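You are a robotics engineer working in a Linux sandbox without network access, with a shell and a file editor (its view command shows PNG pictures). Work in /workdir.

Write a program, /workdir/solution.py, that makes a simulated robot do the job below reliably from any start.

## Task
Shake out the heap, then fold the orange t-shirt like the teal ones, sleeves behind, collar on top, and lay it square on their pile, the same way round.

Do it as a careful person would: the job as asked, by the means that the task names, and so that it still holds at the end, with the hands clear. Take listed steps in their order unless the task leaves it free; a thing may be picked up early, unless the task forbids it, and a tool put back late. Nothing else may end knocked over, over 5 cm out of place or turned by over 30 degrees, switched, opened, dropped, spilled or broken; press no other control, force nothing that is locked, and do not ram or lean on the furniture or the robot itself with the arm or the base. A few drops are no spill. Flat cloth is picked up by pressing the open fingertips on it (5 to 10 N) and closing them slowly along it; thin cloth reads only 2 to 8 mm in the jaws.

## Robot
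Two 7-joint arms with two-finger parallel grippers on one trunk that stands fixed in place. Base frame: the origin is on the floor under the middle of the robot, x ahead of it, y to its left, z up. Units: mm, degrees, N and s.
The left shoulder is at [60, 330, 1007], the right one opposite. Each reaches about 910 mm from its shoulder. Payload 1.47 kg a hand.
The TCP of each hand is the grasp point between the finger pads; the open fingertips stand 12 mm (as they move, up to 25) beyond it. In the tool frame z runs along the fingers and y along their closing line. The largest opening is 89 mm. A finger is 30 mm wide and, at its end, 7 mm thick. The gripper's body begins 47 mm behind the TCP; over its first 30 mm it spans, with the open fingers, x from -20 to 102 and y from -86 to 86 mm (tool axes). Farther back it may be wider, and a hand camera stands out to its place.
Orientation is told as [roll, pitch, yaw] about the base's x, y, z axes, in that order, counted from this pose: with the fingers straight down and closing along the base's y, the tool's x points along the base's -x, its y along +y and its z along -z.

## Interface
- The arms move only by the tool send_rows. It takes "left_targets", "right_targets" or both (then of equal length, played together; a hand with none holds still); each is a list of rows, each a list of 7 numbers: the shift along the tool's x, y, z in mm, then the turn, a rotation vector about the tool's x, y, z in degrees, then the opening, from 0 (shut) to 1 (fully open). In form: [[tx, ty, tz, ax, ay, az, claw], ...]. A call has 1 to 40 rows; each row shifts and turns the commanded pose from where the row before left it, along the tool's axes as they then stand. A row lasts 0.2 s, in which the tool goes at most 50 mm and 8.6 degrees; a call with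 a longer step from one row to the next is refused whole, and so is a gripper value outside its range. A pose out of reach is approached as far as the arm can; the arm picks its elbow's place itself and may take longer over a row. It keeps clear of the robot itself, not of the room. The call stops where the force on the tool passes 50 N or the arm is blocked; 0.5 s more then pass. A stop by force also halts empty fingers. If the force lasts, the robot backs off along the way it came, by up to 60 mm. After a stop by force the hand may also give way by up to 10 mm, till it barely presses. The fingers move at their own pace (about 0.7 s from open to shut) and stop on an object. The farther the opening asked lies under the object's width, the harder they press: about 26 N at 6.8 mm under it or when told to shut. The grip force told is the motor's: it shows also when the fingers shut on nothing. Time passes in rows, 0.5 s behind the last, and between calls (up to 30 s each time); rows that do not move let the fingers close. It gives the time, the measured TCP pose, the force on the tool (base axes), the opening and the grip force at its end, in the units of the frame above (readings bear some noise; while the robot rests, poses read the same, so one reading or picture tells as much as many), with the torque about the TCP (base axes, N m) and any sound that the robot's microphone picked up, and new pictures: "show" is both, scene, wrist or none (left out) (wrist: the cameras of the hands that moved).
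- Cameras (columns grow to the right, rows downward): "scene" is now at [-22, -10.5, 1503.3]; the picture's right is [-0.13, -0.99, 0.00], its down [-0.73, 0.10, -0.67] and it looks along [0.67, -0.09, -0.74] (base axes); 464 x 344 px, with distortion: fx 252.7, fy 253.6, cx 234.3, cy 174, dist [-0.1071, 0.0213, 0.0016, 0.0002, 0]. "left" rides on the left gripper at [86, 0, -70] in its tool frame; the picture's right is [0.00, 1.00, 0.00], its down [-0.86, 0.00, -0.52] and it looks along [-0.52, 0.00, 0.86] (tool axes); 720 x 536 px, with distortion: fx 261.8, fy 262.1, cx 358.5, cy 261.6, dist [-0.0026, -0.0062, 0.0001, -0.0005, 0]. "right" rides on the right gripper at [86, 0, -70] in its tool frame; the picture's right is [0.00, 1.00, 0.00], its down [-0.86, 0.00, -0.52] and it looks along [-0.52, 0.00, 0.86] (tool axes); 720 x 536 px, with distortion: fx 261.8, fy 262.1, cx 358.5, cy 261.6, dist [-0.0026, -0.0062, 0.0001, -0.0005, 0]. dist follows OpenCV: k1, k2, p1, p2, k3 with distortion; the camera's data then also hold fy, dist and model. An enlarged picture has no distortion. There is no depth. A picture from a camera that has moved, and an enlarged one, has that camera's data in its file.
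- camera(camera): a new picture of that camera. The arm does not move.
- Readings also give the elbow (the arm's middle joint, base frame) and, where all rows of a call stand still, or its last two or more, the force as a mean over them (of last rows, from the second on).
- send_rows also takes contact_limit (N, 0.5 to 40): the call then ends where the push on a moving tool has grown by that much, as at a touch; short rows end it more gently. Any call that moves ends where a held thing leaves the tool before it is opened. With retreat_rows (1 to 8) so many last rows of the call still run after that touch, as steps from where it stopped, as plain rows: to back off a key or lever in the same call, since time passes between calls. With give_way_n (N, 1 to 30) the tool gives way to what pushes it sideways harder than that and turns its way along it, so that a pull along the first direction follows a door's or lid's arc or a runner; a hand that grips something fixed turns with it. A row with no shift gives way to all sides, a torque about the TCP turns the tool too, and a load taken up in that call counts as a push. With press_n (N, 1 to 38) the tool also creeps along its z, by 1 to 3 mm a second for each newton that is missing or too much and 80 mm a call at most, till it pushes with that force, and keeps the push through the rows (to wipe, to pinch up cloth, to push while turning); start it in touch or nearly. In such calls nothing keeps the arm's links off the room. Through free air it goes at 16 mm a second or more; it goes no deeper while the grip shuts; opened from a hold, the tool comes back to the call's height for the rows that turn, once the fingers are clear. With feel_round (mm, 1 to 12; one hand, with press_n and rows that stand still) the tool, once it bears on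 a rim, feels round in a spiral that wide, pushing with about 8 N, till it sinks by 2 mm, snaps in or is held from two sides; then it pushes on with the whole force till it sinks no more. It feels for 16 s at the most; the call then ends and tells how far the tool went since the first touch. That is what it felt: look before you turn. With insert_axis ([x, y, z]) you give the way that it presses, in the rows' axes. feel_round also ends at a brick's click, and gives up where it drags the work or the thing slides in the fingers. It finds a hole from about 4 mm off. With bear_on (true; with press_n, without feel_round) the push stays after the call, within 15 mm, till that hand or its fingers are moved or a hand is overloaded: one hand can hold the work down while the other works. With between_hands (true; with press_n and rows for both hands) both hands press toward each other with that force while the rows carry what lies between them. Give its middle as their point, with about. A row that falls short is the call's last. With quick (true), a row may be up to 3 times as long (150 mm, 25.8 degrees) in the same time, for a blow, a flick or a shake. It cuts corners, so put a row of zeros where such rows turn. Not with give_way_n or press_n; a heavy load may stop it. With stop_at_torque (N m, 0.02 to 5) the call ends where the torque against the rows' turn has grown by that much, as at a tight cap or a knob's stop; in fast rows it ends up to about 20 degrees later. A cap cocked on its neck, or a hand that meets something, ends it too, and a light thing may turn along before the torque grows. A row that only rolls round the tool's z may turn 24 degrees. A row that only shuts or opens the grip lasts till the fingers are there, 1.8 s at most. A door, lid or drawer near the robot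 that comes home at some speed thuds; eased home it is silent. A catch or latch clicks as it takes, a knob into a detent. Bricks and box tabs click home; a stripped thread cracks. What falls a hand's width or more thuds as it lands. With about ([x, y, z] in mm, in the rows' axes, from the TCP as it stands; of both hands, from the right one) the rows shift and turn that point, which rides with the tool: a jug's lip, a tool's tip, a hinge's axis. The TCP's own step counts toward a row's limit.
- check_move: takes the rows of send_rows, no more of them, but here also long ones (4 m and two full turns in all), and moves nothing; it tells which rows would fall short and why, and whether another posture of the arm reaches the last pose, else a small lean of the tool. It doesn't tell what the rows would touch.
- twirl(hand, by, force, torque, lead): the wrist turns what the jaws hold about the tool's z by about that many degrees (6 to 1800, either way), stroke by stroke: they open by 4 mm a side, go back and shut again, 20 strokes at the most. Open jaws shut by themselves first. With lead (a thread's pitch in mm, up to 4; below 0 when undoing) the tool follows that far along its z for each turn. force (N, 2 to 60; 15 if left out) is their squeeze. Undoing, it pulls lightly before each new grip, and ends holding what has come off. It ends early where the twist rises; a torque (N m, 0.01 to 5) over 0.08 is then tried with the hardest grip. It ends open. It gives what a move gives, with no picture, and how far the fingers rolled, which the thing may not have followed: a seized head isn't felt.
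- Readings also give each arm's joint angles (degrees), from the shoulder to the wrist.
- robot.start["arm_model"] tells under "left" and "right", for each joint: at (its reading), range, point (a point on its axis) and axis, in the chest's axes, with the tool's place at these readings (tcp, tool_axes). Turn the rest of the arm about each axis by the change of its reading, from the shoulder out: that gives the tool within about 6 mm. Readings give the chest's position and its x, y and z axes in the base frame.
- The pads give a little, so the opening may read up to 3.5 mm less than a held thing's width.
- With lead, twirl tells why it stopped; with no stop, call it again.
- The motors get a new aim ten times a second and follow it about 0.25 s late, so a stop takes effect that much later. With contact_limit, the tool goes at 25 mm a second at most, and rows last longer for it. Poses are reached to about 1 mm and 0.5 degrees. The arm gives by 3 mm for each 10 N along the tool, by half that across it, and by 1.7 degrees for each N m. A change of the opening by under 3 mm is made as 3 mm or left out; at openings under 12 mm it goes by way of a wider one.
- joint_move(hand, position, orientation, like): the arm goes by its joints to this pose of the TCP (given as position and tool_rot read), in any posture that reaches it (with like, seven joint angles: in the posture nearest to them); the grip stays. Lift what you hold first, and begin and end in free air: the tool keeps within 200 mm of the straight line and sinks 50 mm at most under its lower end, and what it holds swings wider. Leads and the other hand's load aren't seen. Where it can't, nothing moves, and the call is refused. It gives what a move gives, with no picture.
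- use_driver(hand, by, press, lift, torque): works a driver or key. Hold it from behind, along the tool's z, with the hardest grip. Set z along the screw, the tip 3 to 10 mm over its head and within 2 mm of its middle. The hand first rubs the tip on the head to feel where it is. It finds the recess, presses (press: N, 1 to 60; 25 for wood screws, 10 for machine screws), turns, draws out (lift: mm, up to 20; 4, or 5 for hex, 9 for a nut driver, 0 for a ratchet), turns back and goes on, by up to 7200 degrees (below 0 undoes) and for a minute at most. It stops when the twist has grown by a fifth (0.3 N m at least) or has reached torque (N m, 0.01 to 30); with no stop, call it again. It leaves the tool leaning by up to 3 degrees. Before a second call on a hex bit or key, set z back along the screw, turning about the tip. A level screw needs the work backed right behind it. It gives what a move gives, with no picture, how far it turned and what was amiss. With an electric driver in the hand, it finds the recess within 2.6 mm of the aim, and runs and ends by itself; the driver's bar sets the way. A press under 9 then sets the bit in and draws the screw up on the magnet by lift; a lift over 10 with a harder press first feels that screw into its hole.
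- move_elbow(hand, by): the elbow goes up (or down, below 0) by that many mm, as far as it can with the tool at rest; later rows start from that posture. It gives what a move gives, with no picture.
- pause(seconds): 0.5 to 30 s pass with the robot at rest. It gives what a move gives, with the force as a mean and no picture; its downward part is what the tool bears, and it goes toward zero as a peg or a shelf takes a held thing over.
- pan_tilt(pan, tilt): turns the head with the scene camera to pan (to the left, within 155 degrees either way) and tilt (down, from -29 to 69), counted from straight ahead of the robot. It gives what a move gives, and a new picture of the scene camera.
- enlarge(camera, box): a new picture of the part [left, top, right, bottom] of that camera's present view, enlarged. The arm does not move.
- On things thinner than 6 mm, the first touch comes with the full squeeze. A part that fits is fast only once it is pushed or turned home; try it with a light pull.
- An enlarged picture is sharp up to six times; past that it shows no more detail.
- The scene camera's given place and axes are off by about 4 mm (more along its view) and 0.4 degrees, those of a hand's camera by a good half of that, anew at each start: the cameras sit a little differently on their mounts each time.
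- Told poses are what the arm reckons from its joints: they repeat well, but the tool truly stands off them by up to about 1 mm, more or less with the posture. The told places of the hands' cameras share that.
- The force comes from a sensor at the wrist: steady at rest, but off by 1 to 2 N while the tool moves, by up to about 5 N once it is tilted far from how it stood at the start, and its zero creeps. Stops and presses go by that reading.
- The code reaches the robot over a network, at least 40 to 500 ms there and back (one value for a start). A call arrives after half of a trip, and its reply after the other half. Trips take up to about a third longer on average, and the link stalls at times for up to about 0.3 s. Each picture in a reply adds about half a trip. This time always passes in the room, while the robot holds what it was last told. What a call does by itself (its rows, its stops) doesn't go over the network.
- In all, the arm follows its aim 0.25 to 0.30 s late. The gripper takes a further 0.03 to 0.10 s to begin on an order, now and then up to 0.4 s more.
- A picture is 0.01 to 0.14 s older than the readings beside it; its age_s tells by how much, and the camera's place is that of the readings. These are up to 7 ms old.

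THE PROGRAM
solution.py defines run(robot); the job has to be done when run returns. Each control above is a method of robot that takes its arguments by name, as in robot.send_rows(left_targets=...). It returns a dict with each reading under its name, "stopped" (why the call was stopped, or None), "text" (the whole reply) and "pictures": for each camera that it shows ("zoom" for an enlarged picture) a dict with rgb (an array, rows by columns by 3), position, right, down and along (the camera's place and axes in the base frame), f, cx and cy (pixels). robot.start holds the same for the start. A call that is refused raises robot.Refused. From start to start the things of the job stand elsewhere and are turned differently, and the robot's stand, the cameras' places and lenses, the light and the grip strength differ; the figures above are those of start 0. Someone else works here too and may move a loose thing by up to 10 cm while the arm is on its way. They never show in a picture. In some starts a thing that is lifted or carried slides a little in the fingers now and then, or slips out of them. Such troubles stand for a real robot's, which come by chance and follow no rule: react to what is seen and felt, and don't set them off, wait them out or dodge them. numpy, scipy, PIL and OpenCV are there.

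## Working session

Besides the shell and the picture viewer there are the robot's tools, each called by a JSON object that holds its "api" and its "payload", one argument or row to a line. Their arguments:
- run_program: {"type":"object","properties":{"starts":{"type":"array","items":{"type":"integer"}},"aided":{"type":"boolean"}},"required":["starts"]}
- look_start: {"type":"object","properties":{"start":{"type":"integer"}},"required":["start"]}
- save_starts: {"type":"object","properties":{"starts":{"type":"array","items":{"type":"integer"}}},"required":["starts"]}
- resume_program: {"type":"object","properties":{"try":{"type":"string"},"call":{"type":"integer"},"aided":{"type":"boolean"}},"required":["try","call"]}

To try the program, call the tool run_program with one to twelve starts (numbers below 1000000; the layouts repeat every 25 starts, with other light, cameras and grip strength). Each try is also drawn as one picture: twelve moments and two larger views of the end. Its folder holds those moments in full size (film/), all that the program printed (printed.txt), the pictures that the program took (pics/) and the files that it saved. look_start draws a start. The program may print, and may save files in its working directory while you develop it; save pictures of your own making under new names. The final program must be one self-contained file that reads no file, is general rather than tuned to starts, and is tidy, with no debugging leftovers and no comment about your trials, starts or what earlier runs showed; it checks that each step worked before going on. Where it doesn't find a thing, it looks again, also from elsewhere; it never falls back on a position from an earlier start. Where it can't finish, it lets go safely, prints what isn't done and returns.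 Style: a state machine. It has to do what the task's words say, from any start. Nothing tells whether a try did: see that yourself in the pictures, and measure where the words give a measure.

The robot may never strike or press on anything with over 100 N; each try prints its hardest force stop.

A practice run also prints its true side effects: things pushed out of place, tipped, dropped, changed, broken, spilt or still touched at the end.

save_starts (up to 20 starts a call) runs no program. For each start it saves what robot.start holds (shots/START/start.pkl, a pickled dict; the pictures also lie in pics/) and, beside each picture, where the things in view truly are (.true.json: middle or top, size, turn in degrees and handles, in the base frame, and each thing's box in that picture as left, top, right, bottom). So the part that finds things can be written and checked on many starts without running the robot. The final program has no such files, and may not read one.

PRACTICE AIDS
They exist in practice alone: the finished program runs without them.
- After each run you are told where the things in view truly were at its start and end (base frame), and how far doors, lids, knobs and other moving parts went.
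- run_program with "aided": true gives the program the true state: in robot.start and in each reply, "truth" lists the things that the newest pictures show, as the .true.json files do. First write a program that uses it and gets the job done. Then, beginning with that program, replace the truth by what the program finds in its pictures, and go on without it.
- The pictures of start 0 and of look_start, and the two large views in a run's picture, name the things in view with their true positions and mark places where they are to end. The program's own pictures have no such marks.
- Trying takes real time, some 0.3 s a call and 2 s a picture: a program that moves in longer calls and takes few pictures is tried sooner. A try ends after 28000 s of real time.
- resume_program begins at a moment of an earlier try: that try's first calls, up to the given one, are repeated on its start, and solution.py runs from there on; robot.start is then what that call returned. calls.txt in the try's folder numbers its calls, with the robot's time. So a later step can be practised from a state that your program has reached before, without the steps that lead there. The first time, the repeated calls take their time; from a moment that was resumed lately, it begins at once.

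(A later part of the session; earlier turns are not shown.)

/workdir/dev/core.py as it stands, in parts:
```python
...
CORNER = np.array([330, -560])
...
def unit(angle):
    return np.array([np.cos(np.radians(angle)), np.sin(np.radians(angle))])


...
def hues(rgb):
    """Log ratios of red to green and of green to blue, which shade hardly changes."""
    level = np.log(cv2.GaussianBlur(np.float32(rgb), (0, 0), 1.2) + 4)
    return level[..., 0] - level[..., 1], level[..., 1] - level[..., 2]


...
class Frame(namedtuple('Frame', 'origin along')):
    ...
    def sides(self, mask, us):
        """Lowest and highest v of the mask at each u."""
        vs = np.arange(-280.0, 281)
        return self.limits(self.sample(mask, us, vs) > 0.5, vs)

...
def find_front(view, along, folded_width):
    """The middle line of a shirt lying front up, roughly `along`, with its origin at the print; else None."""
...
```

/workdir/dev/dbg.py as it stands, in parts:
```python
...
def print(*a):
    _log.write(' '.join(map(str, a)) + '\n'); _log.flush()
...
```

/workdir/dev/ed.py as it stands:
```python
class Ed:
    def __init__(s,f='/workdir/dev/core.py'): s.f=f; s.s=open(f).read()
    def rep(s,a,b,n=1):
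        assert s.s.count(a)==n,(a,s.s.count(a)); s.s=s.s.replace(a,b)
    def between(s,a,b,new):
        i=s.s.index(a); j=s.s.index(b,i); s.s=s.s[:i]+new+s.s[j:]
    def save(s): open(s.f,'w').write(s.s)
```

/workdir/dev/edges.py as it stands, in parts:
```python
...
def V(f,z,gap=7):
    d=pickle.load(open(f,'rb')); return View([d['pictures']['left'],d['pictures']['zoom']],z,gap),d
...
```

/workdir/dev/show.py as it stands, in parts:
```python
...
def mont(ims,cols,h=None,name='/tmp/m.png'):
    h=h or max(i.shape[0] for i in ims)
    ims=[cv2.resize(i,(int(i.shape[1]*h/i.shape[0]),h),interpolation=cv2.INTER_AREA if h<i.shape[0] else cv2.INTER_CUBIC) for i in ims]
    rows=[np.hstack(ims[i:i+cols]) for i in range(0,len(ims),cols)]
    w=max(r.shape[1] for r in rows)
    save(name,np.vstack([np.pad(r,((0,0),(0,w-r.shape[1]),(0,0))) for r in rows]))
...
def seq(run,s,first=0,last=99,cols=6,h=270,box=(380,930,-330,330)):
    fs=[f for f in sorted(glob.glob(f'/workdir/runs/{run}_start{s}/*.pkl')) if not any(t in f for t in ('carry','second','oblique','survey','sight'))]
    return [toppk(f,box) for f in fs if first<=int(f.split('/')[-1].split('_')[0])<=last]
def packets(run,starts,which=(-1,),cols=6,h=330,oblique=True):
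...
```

View /tmp/m.png

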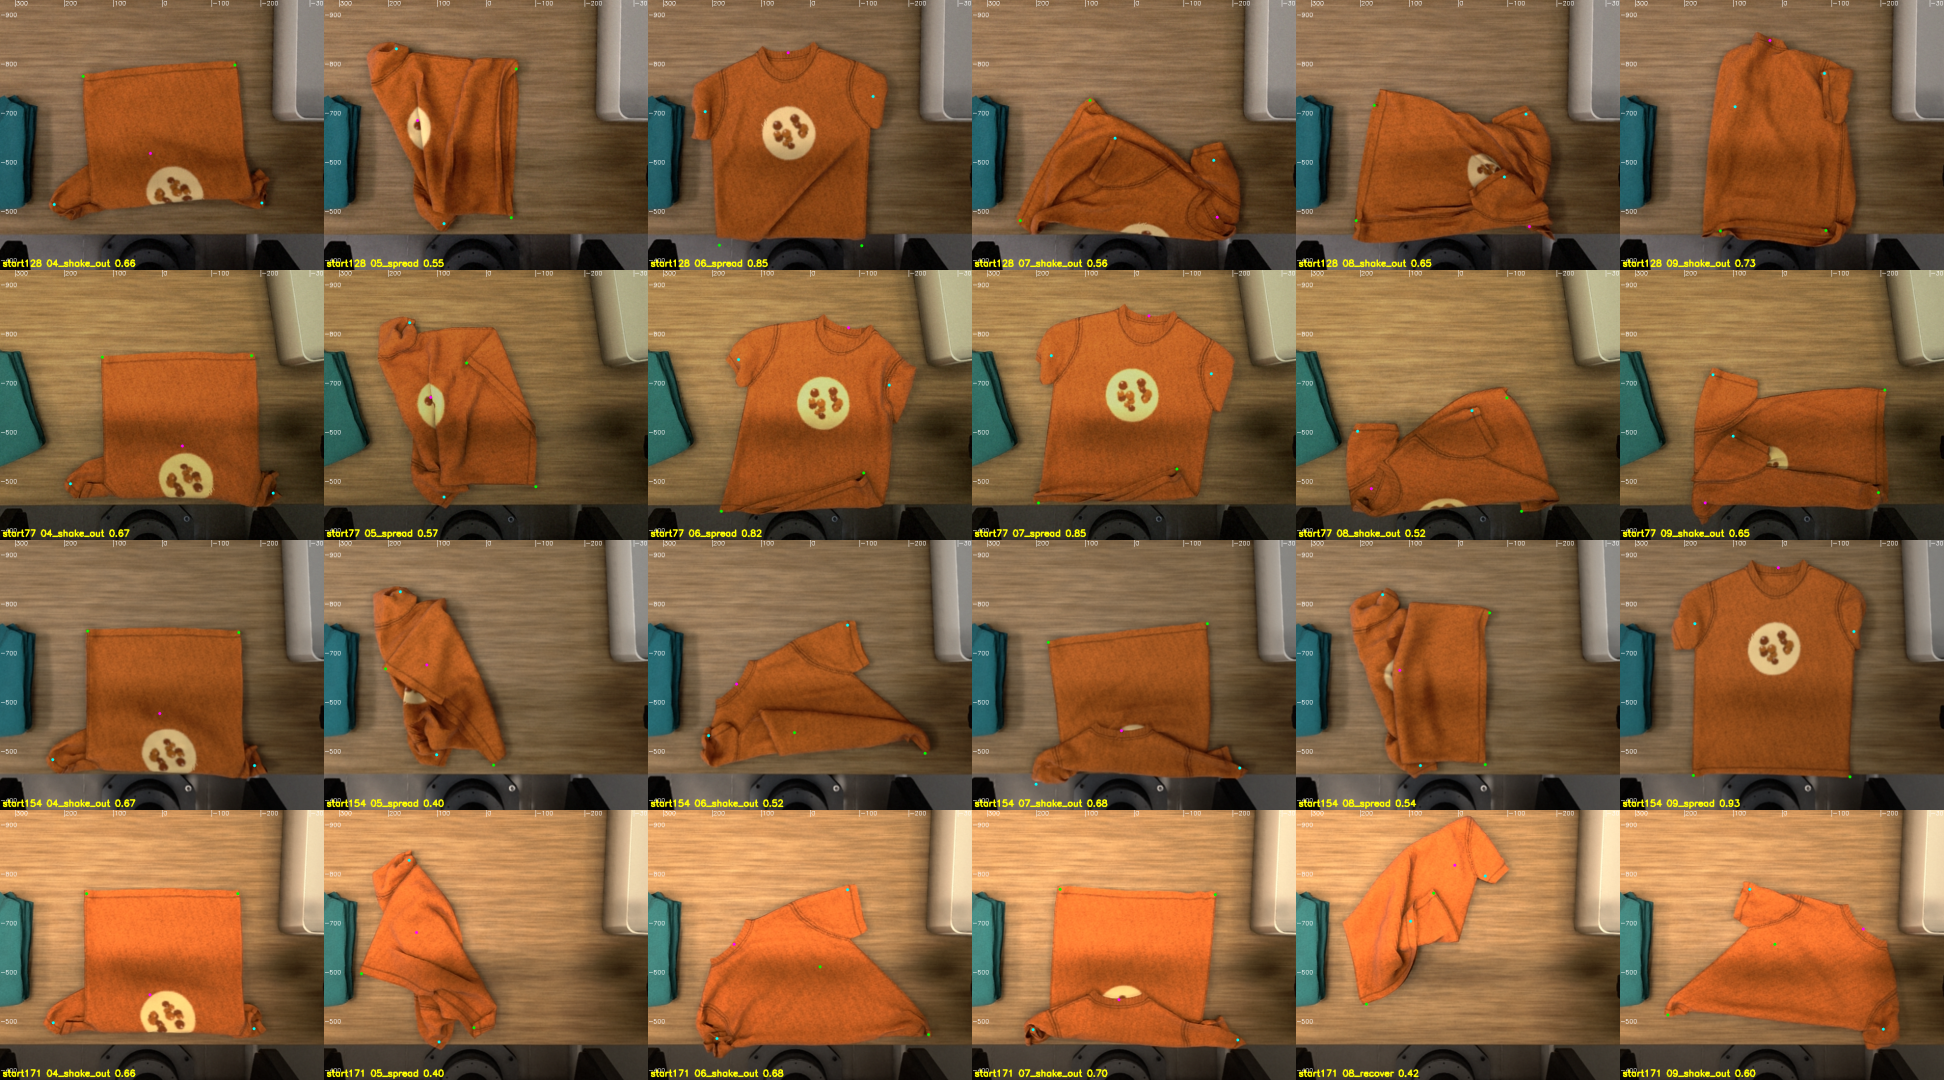

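```bash
cd /workdir; cat > /tmp/turn.py <<'E'
import re,glob,sys,numpy as np,json
def tips(l): return np.array(re.findall(r'[lr] \[(-?\d+), (-?\d+), (-?\d+)\]',l),int)
def T(l): return np.array(json.loads(re.findall(r'T (\[\[.*\]\])',l)[0]))
kind=sys.argv[1]; thr=float(sys.argv[2])
for run in sys.argv[3:]:
  n=0; bad=[]
  for d in sorted(glob.glob(f'/workdir/runs/{run}_start*')):
    L=open(d+'/log.txt').read().split('\n')
    for i,l in enumerate(L):
        if l.startswith('#') and 'release<'+kind in l and L[i-1].startswith('     T'):
            after=[x for x in L[i+1:i+12] if x.startswith('     T')]
            if len(after)<2 or not L[i+1].startswith('     T'): continue
            a,b,c=T(L[i-1])[:2],T(after[0])[:2],T(after[-1])[:2]; t=tips(L[i-2])
            if len(t)<2: continue
            n+=1; m=np.linalg.norm((c-a)[:,:2],axis=1); k=m.argmax(); h=np.linalg.norm(t-a[k],axis=1).argmin()
            if m[k]>thr: bad.append('   %s %s hand %s op%s F%s corner %s -> %s -> %s'%(d[-11:],'lr'[h],t[h],re.findall(r'op([\d.]+)',L[i-2])[h],re.findall(r'F(\[[^]]*\])',L[i-2])[h],a[k],b[k],c[k]))
  print(run,n,len(bad)); print('\n'.join(bad))
E
python3 /tmp/turn.py turn 40 014 015 016 017 018 019 020 021 027;  python3 /tmp/turn.py 'draw_out<spread' 32 015 016 017 018 019 020 021 027
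```

```text
014 0 0

015 2 0

016 1 0

017 6 2
   017_start26 l hand [794 -37 756] op2.8 F[-1.5, 0.5, 0.8] corner [808 -34 775] -> [800 -91 752] -> [800 -91 752]
   017_start38 l hand [776 -36 753] op1.7 F[-0.7, 0.1, 0.2] corner [788 -36 770] -> [801 -92 752] -> [801 -92 752]
018 7 1
   018_start54 l hand [785 -36 755] op1.7 F[-2.2, 1.7, -1.0] corner [798 -35 770] -> [786 -79 748] -> [786 -79 748]
019 8 1
   019_start34 l hand [774 -35 751] op1.9 F[-0.4, 1.0, 1.9] corner [787 -35 767] -> [795 -78 751] -> [795 -78 751]
020 6 2
   020_start67 l hand [773 -37 753] op1.9 F[-0.7, 1.6, -0.8] corner [784 -37 771] -> [783 -80 859] -> [688 166 767]
   020_start71 l hand [774 -35 753] op2.4 F[-0.8, 0.4, 0.6] corner [783 -35 769] -> [ 763 -103  745] -> [ 763 -103  746]
021 7 1
   021_start77 l hand [775 -36 753] op2.0 F[0.3, -0.4, 0.3] corner [784 -35 772] -> [765 -91 751] -> [765 -91 751]
027 17 4
   27_start154 l hand [783 -36 754] op1.6 F[-1.2, 0.2, 0.4] corner [788 -34 776] -> [769 -78 868] -> [668 205 768]
   27_start171 l hand [784 -35 755] op1.6 F[-1.0, -3.4, 0.8] corner [793 -34 772] -> [771 -76 861] -> [597 254 746]
   027_start77 l hand [780 -36 754] op2.0 F[-0.4, -0.4, 0.1] corner [789 -35 772] -> [771 -78 859] -> [741  40 758]
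   027_start77 l hand [775 -36 754] op2.0 F[-0.2, -0.7, 0.7] corner [784 -35 771] -> [763 -76 859] -> [710 141 765]
015 12 3
   015_start32 l hand [467 146 750] op2.3 F[0.9, -1.2, 2.7] corner [476 166 758] -> [442 167 755] -> [442 167 755]
   015_start37 r hand [ 468 -129  749] op2.8 F[0.8, 1.0, 1.9] corner [ 468 -149  753] -> [ 448 -123  757] -> [ 448 -123  757]
   015_start47 l hand [467 150 752] op2.8 F[0.9, -1.1, 2.0] corner [467 168 763] -> [434 161 754] -> [434 161 754]
016 12 3
   016_start32 r hand [ 466 -128  748] op2.3 F[0.2, 0.7, -0.2] corner [ 477 -143  764] -> [ 437 -156  750] -> [ 437 -156  750]
   016_start33 r hand [ 464 -142  750] op2.5 F[0.3, 0.6, 0.7] corner [ 471 -152  749] -> [ 441 -138  753] -> [ 441 -138  753]
   016_start37 l hand [464 147 751] op2.3 F[0.6, -0.5, 1.3] corner [464 168 768] -> [431 163 747] -> [431 163 747]
017 20 2
   017_start25 l hand [454 151 750] op2.4 F[0.5, -0.9, 0.6] corner [462 175 756] -> [429 169 736] -> [429 169 736]
   017_start35 r hand [ 451 -126  749] op2.4 F[0.1, 0.7, 0.0] corner [ 459 -136  750] -> [ 428 -125  733] -> [ 428 -125  733]
018 38 3
   018_start56 r hand [ 454 -127  748] op2.4 F[0.3, 0.9, 0.3] corner [ 468 -147  752] -> [ 432 -141  745] -> [ 432 -141  745]
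   018_start57 r hand [ 453 -129  749] op3.2 F[0.7, 0.4, 0.8] corner [ 461 -146  755] -> [ 429 -146  730] -> [ 428 -146  731]
   018_start59 r hand [ 463 -133  753] op1.9 F[0.8, 1.9, 0.4] corner [ 473 -110  755] -> [447 -89 747] -> [447 -89 747]
019 13 1
   019_start30 r hand [ 453 -130  746] op2.5 F[0.7, 0.7, 1.7] corner [ 463 -147  758] -> [ 426 -163  740] -> [ 427 -162  739]
020 12 0

021 14 1
   021_start83 r hand [ 468 -135  749] op2.0 F[0.3, 1.4, 0.4] corner [ 476 -152  754] -> [ 436 -133  749] -> [ 436 -133  749]
027 18 1
   27_start128 r hand [ 465 -145  749] op2.8 F[0.3, 0.4, 0.2] corner [ 462 -138  760] -> [ 427 -104  714] -> [ 430 -105  713]
```

```bash
cd /workdir/dev; ls core_0*; grep -A9 "def release" core_019.py; grep -n "release(" core_019.py; python3 -c "
from show import *
mont(seq('027',80,5,6)+seq('027',94,6,9)+seq('027',168,6,11)+seq('027',119,5,8)+seq('021',76,8,9),6,270)
"; grep -h -E "strip|find_front|^==" ../runs/027_start80/log.txt | grep -v look | cut -c1-190 | sed -n 3,9p
```

```text
core_011.py
core_013.py
core_015.py
core_016.py
core_017.py
core_018.py
core_019.py
core_020.py
core_021.py
core_027.py
    def release(self, sweep, claw=0.3, sink=0.0):
        """Opens the shut hands and strokes the pinched edge down along `sweep` before they rise."""
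        poses, self.pinched, self.holding = self.poses(self.pinched), {}, set()
        way = unit(bearing(sweep))
        self.move(*({hand: shifted(p, by, up, claw=claw) for hand, p in poses.items()} | pace
                    for by, up, pace in ((5 * way, 2, {'rows': 3}), (0.4 * sweep, 3 - sink, {'step': 10}),
                                         (sweep, 3 - sink, {'step': 10}), (sweep, 90, {}))))


# ---------------------------------------------------------------------------- the job
593:    def release(self, sweep, claw=0.3, sink=0.0):
759:        self.arms.release(TUCK_SWEEP * out)
849:            arms.release(-8 * unit(0), claw=0.45)
1055:        self.arms.release(-sweep * unit(0))
1086:        self.arms.release(HEM_SWEEP * unit(-90))
1119:        arms.release(-45 * self.pile.frame.along, claw=0.35, sink=SINK)
== shake_out table 740.0000761542776
   find_front None
== spread table 740.0000761542776
   find_front Frame(origin=array([693.22,  14.06]), along=array([ 1.  , -0.03]))
   strip [-156, -160, -161, -159, -159, -158, -158, -157, -199, -219, -236, -209, -154] [159, 159, 159, 159, 159, 159, 158, 158, 199, 221, 232, 195, 145]
== tuck table 740.0000761542776
   find_front Frame(origin=array([695.5 ,  -5.37]), along=array([ 1.  , -0.02]))
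```

View /tmp/m.png

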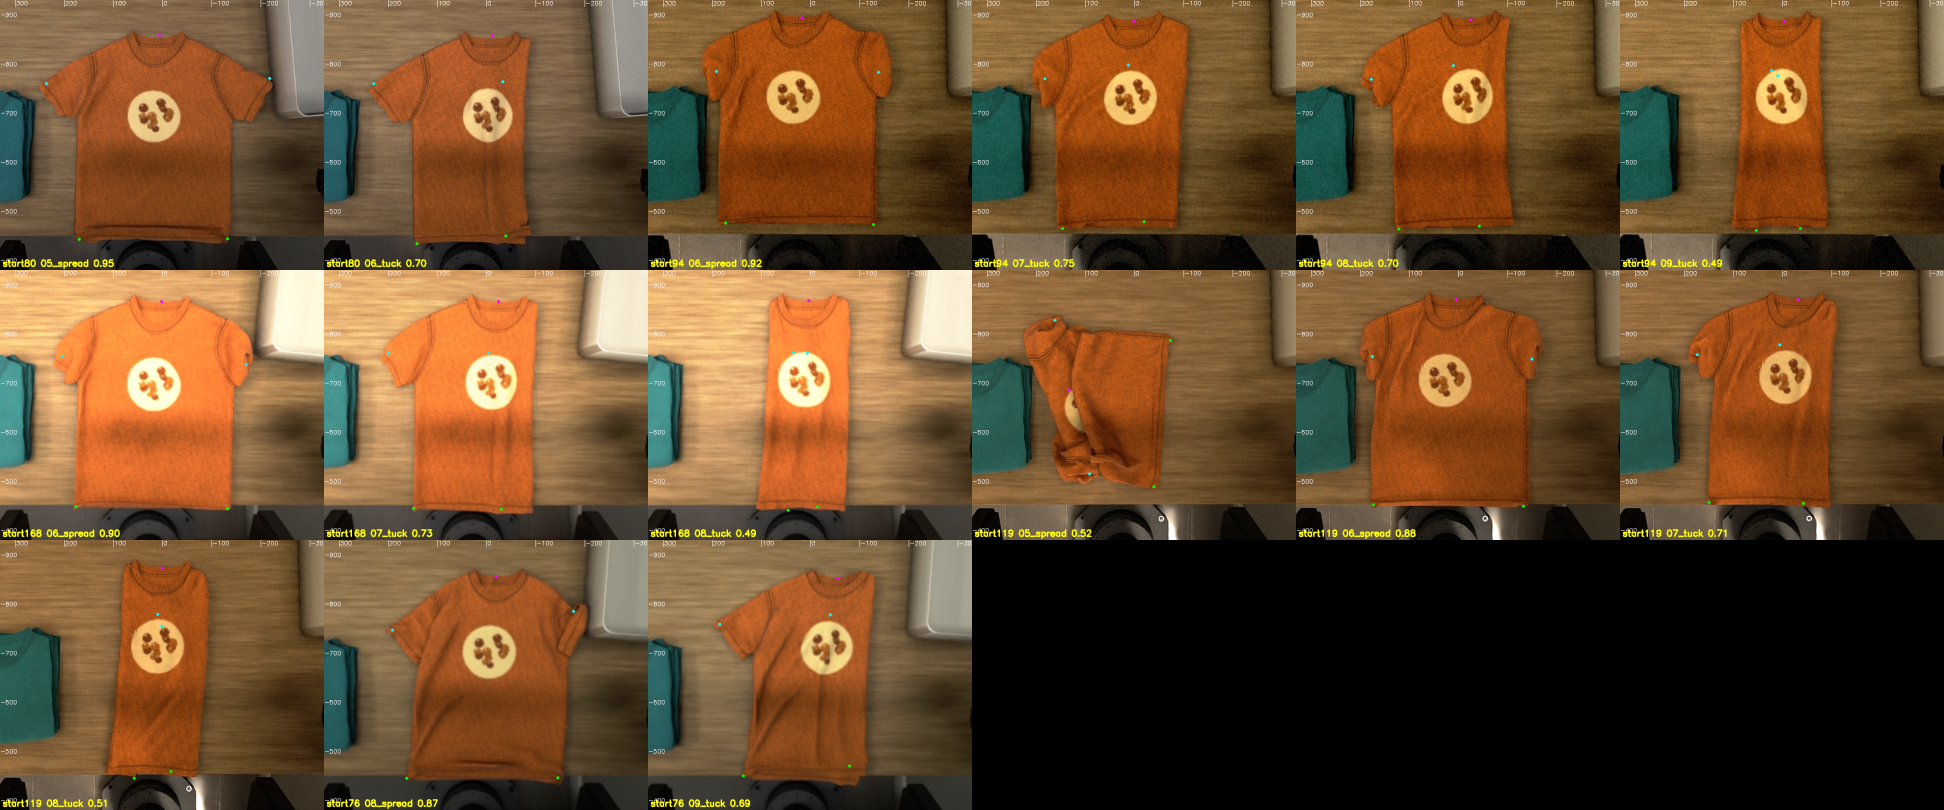

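```bash
cd /workdir/dev; cat edges.py | head -30; n=$(grep -n "== nudge" ../runs/027_start168/log.txt | head -1 | cut -d: -f1); sed -n "$((n-3)),$((n+48))p" ../runs/027_start168/log.txt | grep -v "^     T" | cut -c1-230 | grep -v -E "park|pictures_from"; grep -h find_overhangs ../runs/027_start{94,119,171}/log.txt
```

```text
import sys,glob,pickle,re; sys.path.insert(0,'/workdir/dev')
exec(open('/workdir/dev/core.py').read()); np.set_printoptions(precision=0,suppress=True,linewidth=200)
def V(f,z,gap=7):
    d=pickle.load(open(f,'rb')); return View([d['pictures']['left'],d['pictures']['zoom']],z,gap),d
def report(run,starts):
    for s in starts:
        fs=sorted(glob.glob(f'/workdir/runs/{run}_start{s}/*.pkl'))
        for i,f in enumerate(fs):
            if not f.endswith('carry.pkl') or i+2>=len(fs) or 'final' not in fs[i+2]: continue
            g=[x for x in fs[:i] if x.endswith(('_tuck.pkl','sight_pile.pkl'))][-1]
            v,d=V(g,743); fr=find_front(v,unit(0),184); lo,hi=fr.sides(v.shirt,np.array([-240.,-140,-40,10,60,110,135]))
            (vl,d),(vr,_)=V(fs[i+1],794,35),V(fs[i+2],794,35); P=d['P']; pf=Frame(np.array(P['centre'][:2]),unit(P['yaw']+90))
            us=np.array([-90.,-50,0,40,70]); L=pf.sides(vl.shirt,us)[1]; R=pf.sides(vr.shirt,us)[0]
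            n,fa=pf.ends(vr.shirt,np.array([-70.,-45,0,45,70]))
            print(s,'strip L',np.int_(hi),'R',np.int_(-lo),'| L',np.int_(L),'R',np.int_(-R),'near',np.int_(n[::2]),'far',np.int_(fa))
if __name__=='__main__': report(sys.argv[1],sys.argv[2:])
   find_front Frame(origin=array([706.69,   7.82]), along=array([ 1.  , -0.02]))
   strip [-84, -87, -86, -86, -87, -87, -87, -88, -87, -86, -85, -87, -85] [93, 90, 87, 85, 82, 82, 81, 80, 80, 79, 79, 75, 78]
NEED 15 lacking 18
== nudge table 739.4
NEED 15 lacking 18
#94 nudge t=224.3 w=907 l [702, 491, 801] op0.0 F[-0.1, -0.1, -0.2] e364 q[-4, 47, -14, 72, 11, 62, 72] | r [600, -220, 920] op26.4 F[0.2, 0.0, 0.2] e-304 q[10, 16, 0, 99, 0, 63, 11]
#95 nudge t=229.1 w=912 l [703, 451, 747] op0.0 F[0.1, 0.5, 0.0] e348 q[-1, 50, -13, 76, 12, 54, 74] | r [600, -220, 920] op26.4 F[0.2, 0.0, 0.0] e-304 q[10, 16, 0, 99, 0, 63, 11]
#96 nudge t=231.6 w=914 l [702, 471, 885] op0.0 F[0.1, 0.0, 0.1] e356 q[-3, 42, -15, 67, 10, 72, 74] | r [600, -220, 920] op26.4 F[-0.1, -0.5, 0.4] e-304 q[10, 16, 0, 99, 0, 63, 11]
== sight_pile table 739.4
PILE [637.0, 343.0, 771.0] -93.0
PILE [637.0, 343.0, 771.0] -93.0
   find_pile Pile(frame=Frame(origin=array([637.36, 344.47]), along=array([ 1.  , -0.03])), length=221.0, width=179.0)
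== look table 739.4
   edge 450.0 lane -189.0 table 739.4 pile_top 781.4 obst 624.0 89.0 0 None
   find_front None
== shake_out table 739.4
   find_ends [array([856.99, -22.88]), array([462.38,  94.24])]
#105 take<take_ends<shake_out t=248.4 w=939 l [474, 93, 875] op37.2 F[-0.4, 0.6, 0.3] e310 q[21, -4, 11, 140, -22, 27, 51] | r [853, -26, 879] op35.5 F[0.3, -0.6, 0.3] e-205 q[28, 60, -8, 51, -17, 32, 37]
   still [474.51  94.24] 0.8 0.0
   still [852.96 -26.  ] 0.97 0.1
#106 pinch<take<take_ends t=251.4 w=947 l [472, 95, 752] op36.8 F[-0.5, 0.8, 0.4] e276 q[23, 14, 4, 139, -57, 12, 82] | r [846, -26, 757] op35.5 F[0.0, -0.6, -0.4] e-196 q[29, 71, -12, 52, -18, 21, 44]
#107 press<pinch<take<take_ends t=252.7 w=957 l [475, 94, 748] op37.2 F[-1.5, 1.1, 4.9] e274 q[24, 16, 3, 138, -59, 11, 83] | r [852, -26, 752] op35.5 F[-1.1, -0.3, 3.4] e-198 q[28, 74, -11, 48, -17, 23, 43]
#108 pinch<take<take_ends<shake_out t=254.6 w=974 l [476, 88, 748] op6.5 F[-0.9, 2.0, 6.7] e271 q[24, 16, 3, 137, -58, 12, 84] | r [856, -20, 752] op2.9 F[-0.4, -2.3, 6.1] e-199 q[28, 77, -11, 42, -17, 25, 42]
#109 lift_and_shake<shake_out t=259.0 w=1004 l [619, 177, 1196] op3.1 F[-0.8, -0.1, 0.0] e302 q[11, 11, 5, 65, -3, 85, 16] | r [620, -177, 1192] op2.4 F[0.4, 0.5, -0.6] e-299 q[16, 11, 0, 67, -2, 84, 16]
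#110 lift_and_shake<shake_out t=260.6 w=1014 l [618, 189, 1196] op3.6 F[-0.7, -1.3, 0.5] e306 q[10, 10, 4, 67, -2, 85, 15] | r [619, -190, 1192] op2.9 F[0.6, 1.9, -0.3] e-303 q[15, 10, 0, 68, -1, 84, 14]
#111 lift_and_shake<shake_out t=261.9 w=1021 l [621, 187, 1279] op3.6 F[-0.9, -0.8, -0.1] e308 q[11, 6, 5, 63, -4, 81, 15] | r [620, -187, 1279] op2.9 F[0.2, 1.6, -0.4] e-307 q[16, 6, 0, 64, -3, 80, 15]
#112 lift_and_shake<shake_out t=264.0 w=1036 l [620, 187, 1178] op3.6 F[-0.5, -0.4, 0.0] e319 q[10, -2, 5, 92, -3, 61, 16] | r [620, -187, 1178] op2.9 F[0.5, 1.8, -0.8] e-320 q[15, -2, 0, 92, -4, 61, 16]
   find_hanging Hanging(depth=220.0, middle=-26.52070686631593, print_seen=False)
#113 draw_out<shake_out t=269.1 w=1074 l [605, 39, 816] op3.1 F[-0.5, 15.8, 0.5] e249 q[22, 31, 8, 98, -10, 44, 36] | r [605, -69, 816] op2.4 F[0.9, -15.6, -0.7] e-244 q[28, 28, -1, 102, -3, 42, 29]
  !! ['left hand out of reach, approached as far as the arm can: row 20 (row 20: the arm would meet the other arm; short by 10.0 mm and 0.0 degrees)', 'right hand out of reach, approached as far as the arm can: row 20 (row 20: the
   find_overhangs [[-7, -7, -4, -4, -2], [-5, 11, 8, 21, 9], [-5, -2, -2, -3, -4], [5]]
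   find_overhangs [[-1, 0, 6, 10, 12], [-1, 2, 7, 11, 18], [0, 3, 2, 1, -2], [15]]
   find_overhangs [[-3, 0, 1, 1, 0], [-3, 4, 12, 19, 8], [-1, 2, 2, 1, 1], [3]]
```

```bash
cd /workdir/dev; python3 -c "
from show import *
packets('027',[94,119,171,80,81,168,169,146,113,154],(-1,),6,300)
"
```

```text
(no output)
```

View /tmp/m.png

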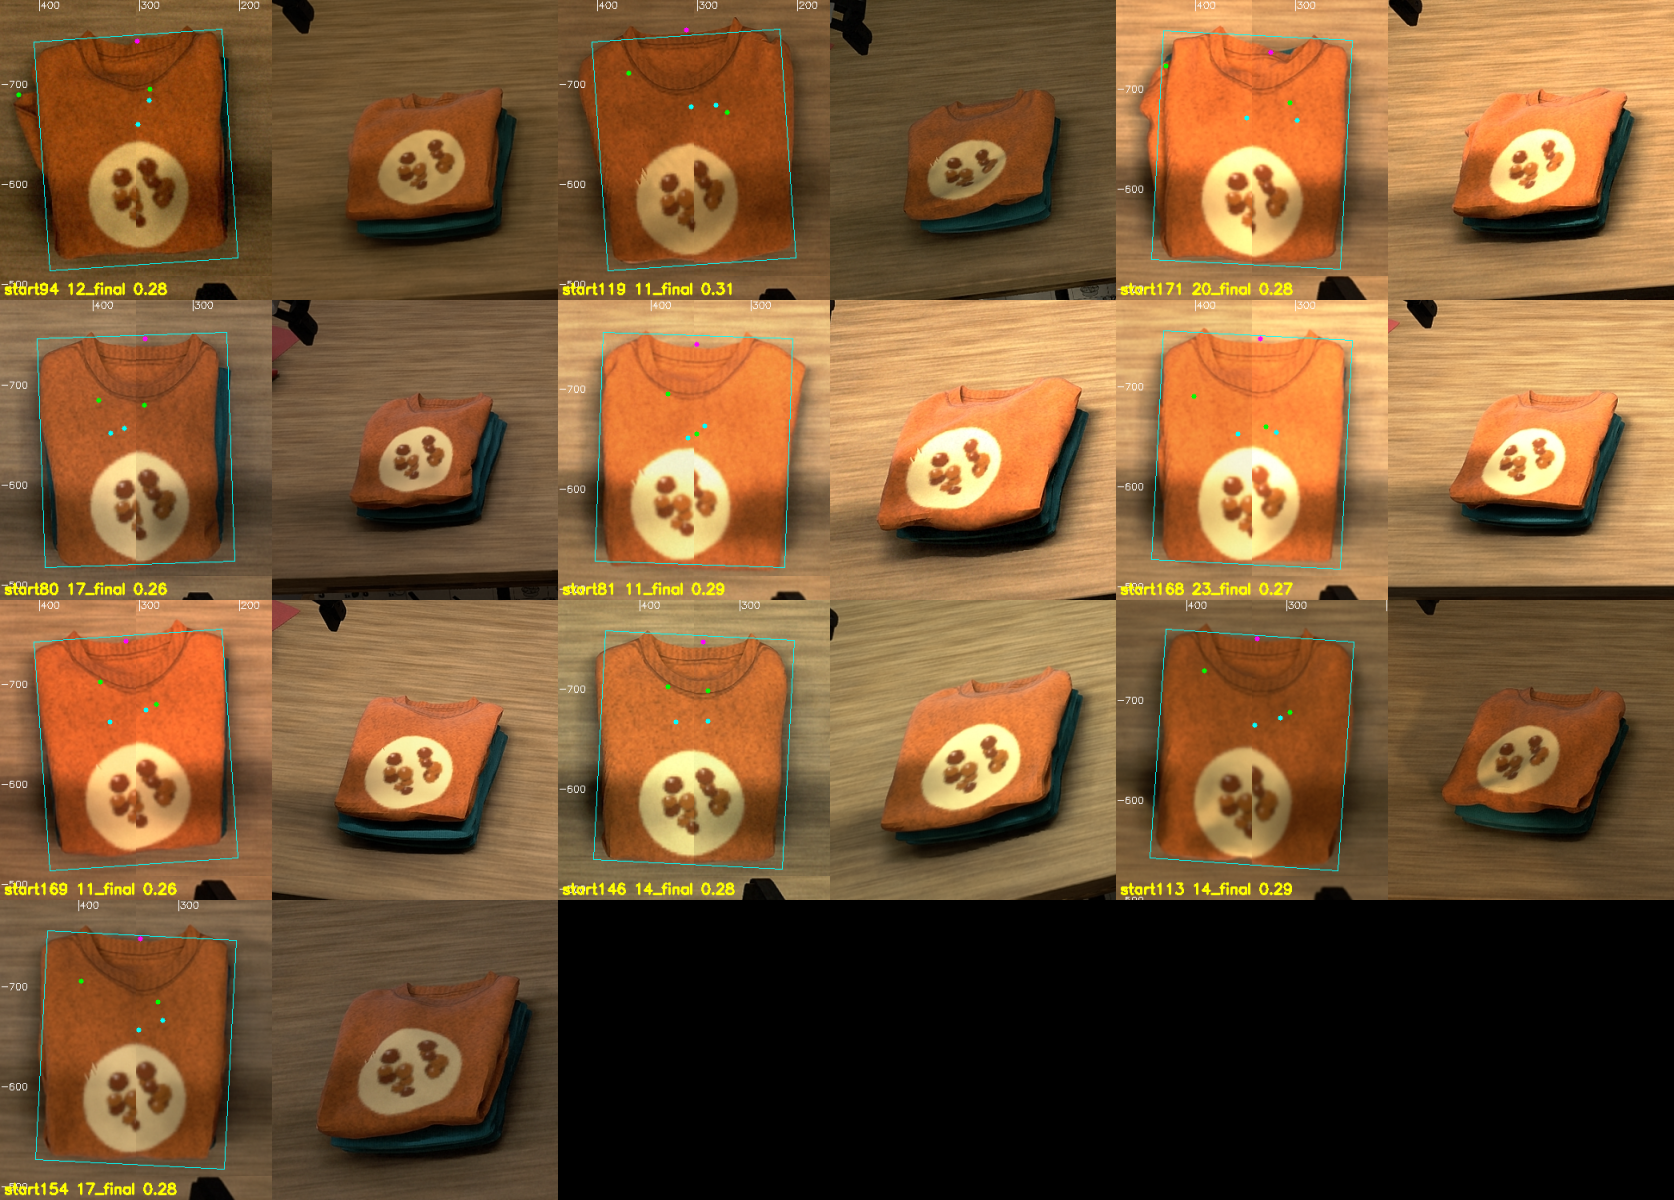

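```bash
cd /workdir/dev; ls ../runs/027_start168 | head -16 | tr '\n' ' '; python3 - <<'E'
from edges import *
from show import mont
ims=[]
for f in ['027_start168/11_sight_pile','027_start168/06_spread','027_start94/06_spread','027_start128/08_shake_out']:
    v,d=V('/workdir/runs/'+f+'.pkl',743)
    m=np.zeros_like(v.rgb); m[v.wood]=(90,70,40); m[v.grey]=(150,150,150); m[v.teal]=(0,200,200); m[v.orange]=(255,100,0)
    c=lambda a: np.ascontiguousarray(a[60:660,160:1060][::-1,::-1])
    ims+=[c(v.rgb),c(m)]
    red,yel=hues(v.rgb); print(f,'wood_red %.2f'%v.wood_red,'wood',np.median(v.rgb[v.wood],0),'yel %.2f'%np.median(yel[v.wood]))
    for p in [(800,0),(820,50),(700,-70),(700,60),(500,0),(600,0),(700,-10),(850,200),(750,150),(950,0)]:
        i,j=p[0]-CORNER[0],p[1]-CORNER[1]; print('   ',p,np.int_(v.rgb[i-2:i+3,j-2:j+3].mean((0,1))),'%.2f %.2f'%(red[i,j],yel[i,j]),end='')
    print()
mont(ims,4,320)
E
```

```text
01_survey.pkl 02_survey.pkl 03_survey.pkl 04_shake_out.pkl 05_spread.pkl 06_spread.pkl 07_tuck.pkl 08_tuck.pkl 09_sight_pile.pkl 10_sight_pile.pkl 11_sight_pile.pkl 12_recover.pkl 13_shake_out.pkl 14_recover.pkl 15_shake_out.pkl 16_shake_out.pkl 027_start168/11_sight_pile wood_red 0.26 wood [228. 170. 110.] yel 0.43
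    (800, 0) [254 136  61] 0.61 0.76    (820, 50) [254 150  65] 0.52 0.80    (700, -70) [254 144  62] 0.55 0.81    (700, 60) [254 254 225] -0.00 0.12    (500, 0) [230 112  48] 0.70 0.80    (600, 0) [195  95  38] 0.70 0.86    (700, -10) [248 193 116] 0.25 0.51    (850, 200) [249 194 125] 0.25 0.43    (750, 150) [253 208 136] 0.20 0.42    (950, 0) [245 187 120] 0.27 0.43
027_start168/06_spread wood_red 0.27 wood [222. 165. 106.] yel 0.43
    (800, 0) [252 137  60] 0.61 0.79    (820, 50) [249 142  63] 0.55 0.77    (700, -70) [254 141  60] 0.58 0.82    (700, 60) [254 254 226] 0.00 0.12    (500, 0) [212 102  42] 0.71 0.83    (600, 0) [181  88  34] 0.69 0.87    (700, -10) [246 138  56] 0.57 0.87    (850, 200) [241 185 119] 0.26 0.43    (750, 150) [203  98  44] 0.71 0.75    (950, 0) [236 180 115] 0.27 0.43
027_start94/06_spread wood_red 0.27 wood [113.  84.  45.] yel 0.58
    (800, 0) [140  62  10] 0.76 1.50    (820, 50) [140  66  12] 0.72 1.46    (700, -70) [137  62  11] 0.76 1.47    (700, 60) [205 166  93] 0.21 0.55    (500, 0) [109  49   9] 0.74 1.36    (600, 0) [95 38  4] 0.86 1.72    (700, -10) [159  97  40] 0.48 0.86    (850, 200) [112  83  43] 0.28 0.61    (750, 150) [137  63  13] 0.75 1.31    (950, 0) [106  81  42] 0.26 0.59
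027_start128/08_shake_out wood_red 0.24 wood [120.  93.  67.] yel 0.31
    (800, 0) [126 100  73] 0.23 0.30    (820, 50) [119  92  68] 0.24 0.29    (700, -70) [97 76 55] 0.23 0.31    (700, 60) [145  73  25] 0.67 0.98    (500, 0) [84 38 13] 0.73 0.90    (600, 0) [106  51  13] 0.69 1.14    (700, -10) [98 52 23] 0.61 0.75    (850, 200) [119  93  68] 0.23 0.30    (750, 150) [112  84  60] 0.27 0.29    (950, 0) [114  88  63] 0.25 0.31
```

View /tmp/m.png

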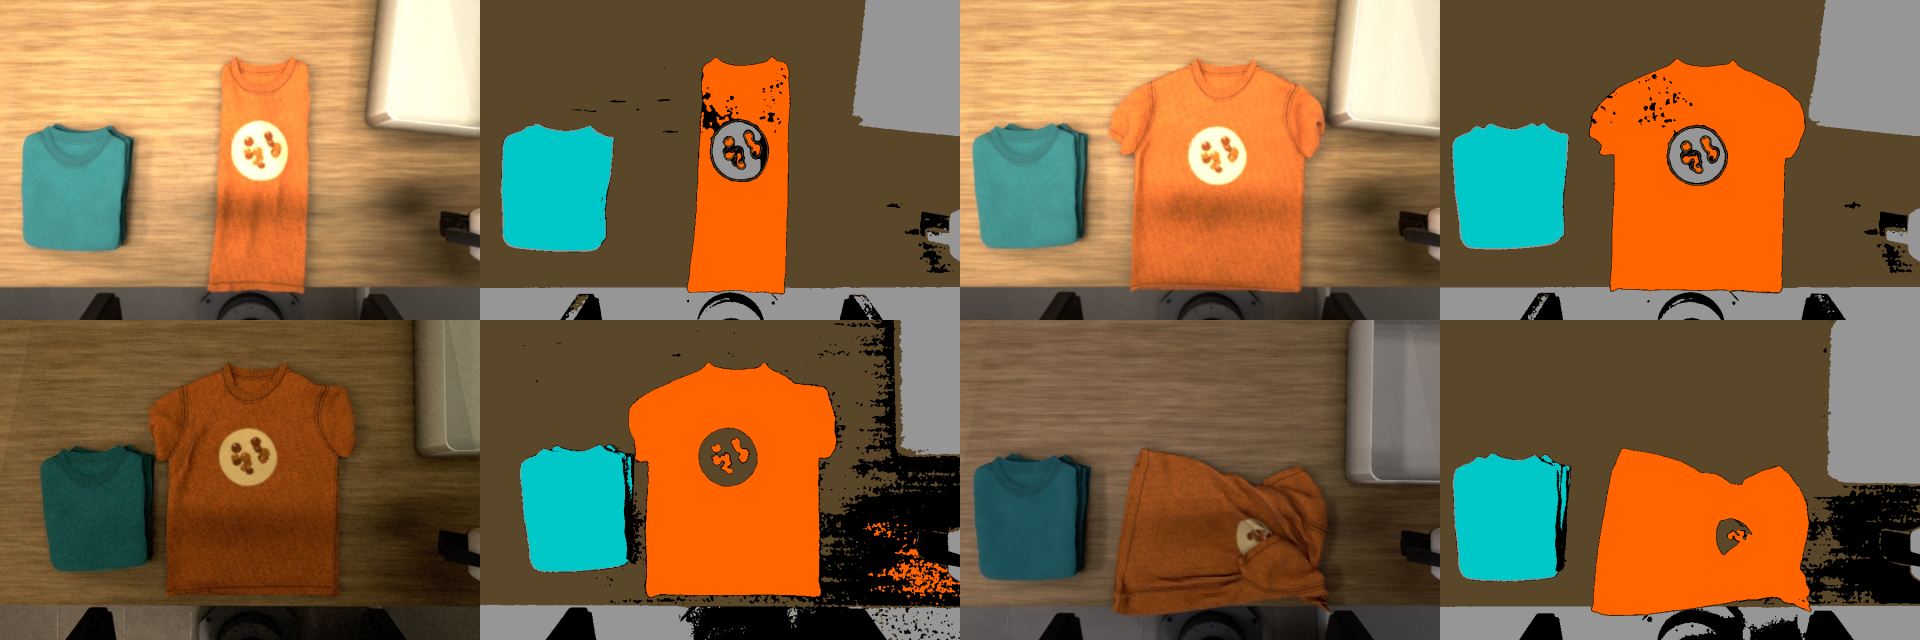

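```bash
cd /workdir/dev; cat > /tmp/e4.py <<'E'
import sys; sys.path.insert(0,'/workdir/dev')
from ed import Ed
e=Ed()
e.rep('''        rgb[seen] = cv2.remap(cv2.convertScaleAbs(picture['rgb'], alpha=gain), column, row, cv2.INTER_LINEAR)[seen]
''','''        bright = cv2.convertScaleAbs(picture['rgb'], alpha=gain, beta=5 * (gain - 1))
        rgb[seen] = cv2.remap(bright, column, row, cv2.INTER_LINEAR)[seen]
''')
e.rep('''        self.orange = lit & (red > 0.22) & (yellow > -0.1)
''','''        glare = self.rgb[..., 0] > 245
        self.orange = lit & (red > 0.22) & (yellow > -0.1) | glare & (yellow > 0.2)
''')
e.rep("self.wood = lit & (abs(red) < 0.15) & (abs(yellow) < 0.18)","self.wood = lit & (abs(red) < 0.15) & (abs(yellow) < 0.18)")
e.save()
E
python3 /tmp/e4.py; cat > /tmp/tk.py <<'E'
import sys; sys.path.insert(0,'/workdir/dev')
from edges import *
from multiprocessing import Pool
def one(f):
    v,d=V(f,743); fr=find_front(v,unit(0),183)
    if not fr: return None
    lo,hi=fr.sides(v.shirt,np.array([-235.,-140,-40,60,125])); return np.r_[-lo,hi,fr.origin]
for run in sys.argv[1:]:
    jobs=[]
    for d in sorted(glob.glob(f'/workdir/runs/{run}_start*')):
        fs=sorted(glob.glob(d+'/*.pkl'))
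        for i,f in enumerate(fs):
            if f.endswith('_tuck.pkl') and fs[i-1].endswith('_spread.pkl'): jobs.append((fs[i-1],f,fs[i+1] if i+1<len(fs) and fs[i+1].endswith('_tuck.pkl') else None))
    with Pool(2) as p: R=p.map(one,[f for j in jobs for f in j if f])
    R=dict(zip([f for j in jobs for f in j if f],R))
    A=np.array([R[b] for a,b,c in jobs if R[b] is not None]); B=np.array([R[c] for a,b,c in jobs if c and R[c] is not None])
    print(run,len(A),'first R',A[:,:5].mean(0),'sd',A[:,:5].std(0),'L',A[:,5:8].mean(0),'| second R',B[:,:5].mean(0),'L',B[:,5:10].mean(0),'sd',B[:,5:10].std(0))
    for a,b,c in jobs:
        if not c and R[b] is not None: print('     stop',b[-22:],R[a][[0,1,2,5,6,7,10,11]],R[b][[0,1,2,3,4,5,6,7,10,11]])
E
python3 /tmp/tk.py 018 019 020 021 027
```

```text
018 21 first R [88. 83. 80. 80. 81.] sd [3. 3. 3. 4. 5.] L [153. 154. 158.] | second R [90. 91. 91. 91. 89.] L [95. 89. 85. 85. 86.] sd [3. 3. 3. 3. 7.]
     stop 18_start50/05_tuck.pkl [152. 156. 159. 154. 155. 157. 699.  21.] [ 85.  79.  75.  79.  80. 150. 151. 154. 705.  -2.]
019 13 first R [88. 82. 80. 82. 83.] sd [3. 2. 2. 2. 2.] L [152. 155. 158.] | second R [89. 88. 88. 89. 88.] L [94. 87. 83. 83. 86.] sd [3. 2. 2. 2. 3.]
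020 11 first R [90. 83. 79. 78. 80.] sd [4. 2. 3. 3. 5.] L [153. 155. 157.] | second R [91. 89. 87. 86. 85.] L [93. 87. 83. 83. 86.] sd [2. 3. 2. 2. 2.]
021 13 first R [90. 85. 81. 81. 83.] sd [3. 3. 4. 5. 5.] L [155. 156. 159.] | second R [91. 92. 92. 92. 92.] L [97. 89. 82. 81. 82.] sd [5. 5. 6. 6. 7.]
     stop 21_start76/09_tuck.pkl [157. 157. 154. 157. 156. 151. 702. -15.] [ 89.  81.  76.  76.  78. 153. 151. 157. 710. -44.]
     stop 21_start81/07_tuck.pkl [164. 162. 161. 161. 161. 162. 706.   4.] [ 91.  84.  78.  79.  80. 154. 158. 161. 712. -21.]
027 15 first R [90. 83. 80. 80. 82.] sd [ 5.  4.  6.  9. 10.] L [152. 155. 158.] | second R [88. 87. 88. 87. 85.] L [98. 91. 87. 90. 83.] sd [16. 19. 22. 38. 16.]
     stop 7_start119/22_tuck.pkl [156. 157. 157. 155. 157. 155. 710. -18.] [100.  85.  81.  78.  82. 159. 158. 157. 716. -43.]
     stop 27_start77/17_tuck.pkl [160. 158. 154. 159. 158. 159. 697.  23.] [ 87.  79.  74.  73.  75. 148. 151. 156. 703.   0.]
     stop 27_start80/06_tuck.pkl [158. 159. 157. 159. 159. 159. 693.  14.] [ 91.  76.  74.  75.  78. 148. 150. 155. 696.  -5.]
     stop 27_start94/20_tuck.pkl [152. 153. 148. 151. 155. 155. 742. -29.] [ 99.  89.  83.  79.  80. 157. 163. 163. 751. -64.]
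```

```bash
cd /workdir/dev; python3 -c "
from show import *
mont(seq('027',128,9,20)+seq('027',77,9,14),6,270)
"; grep -h -E "find_hem|find_hanging" ../runs/027_start128/log.txt | cut -c1-130 | tail -n +14 | sed 's/array//g; s/find_hanging Hanging//'
```

```text
   find_hem Hem(corners=[([ 502.59, -211.52]), ([ 732.3 , -149.02])], inward=([-0.26,  0.96]))
   (depth=428.0, middle=-8.80433655432477, print_seen=False)
   find_hem None
   (depth=298.0, middle=-32.74, print_seen=False)
   find_hem Hem(corners=[([710.66, 139.7 ]), ([464.49, 223.61])], inward=([-0.3 , -0.95]))
   (depth=300.0, middle=50.42461485199931, print_seen=False)
   find_hem Hem(corners=[([673.26, 100.73]), ([481.05, 175.04])], inward=([-0.37, -0.93]))
   (depth=426.0, middle=6.582123220076132, print_seen=True)
   find_hem None
   (depth=290.0, middle=-12.866913809082483, print_seen=False)
   find_hem None
   (depth=194.0, middle=-12.835238735709483, print_seen=False)
```

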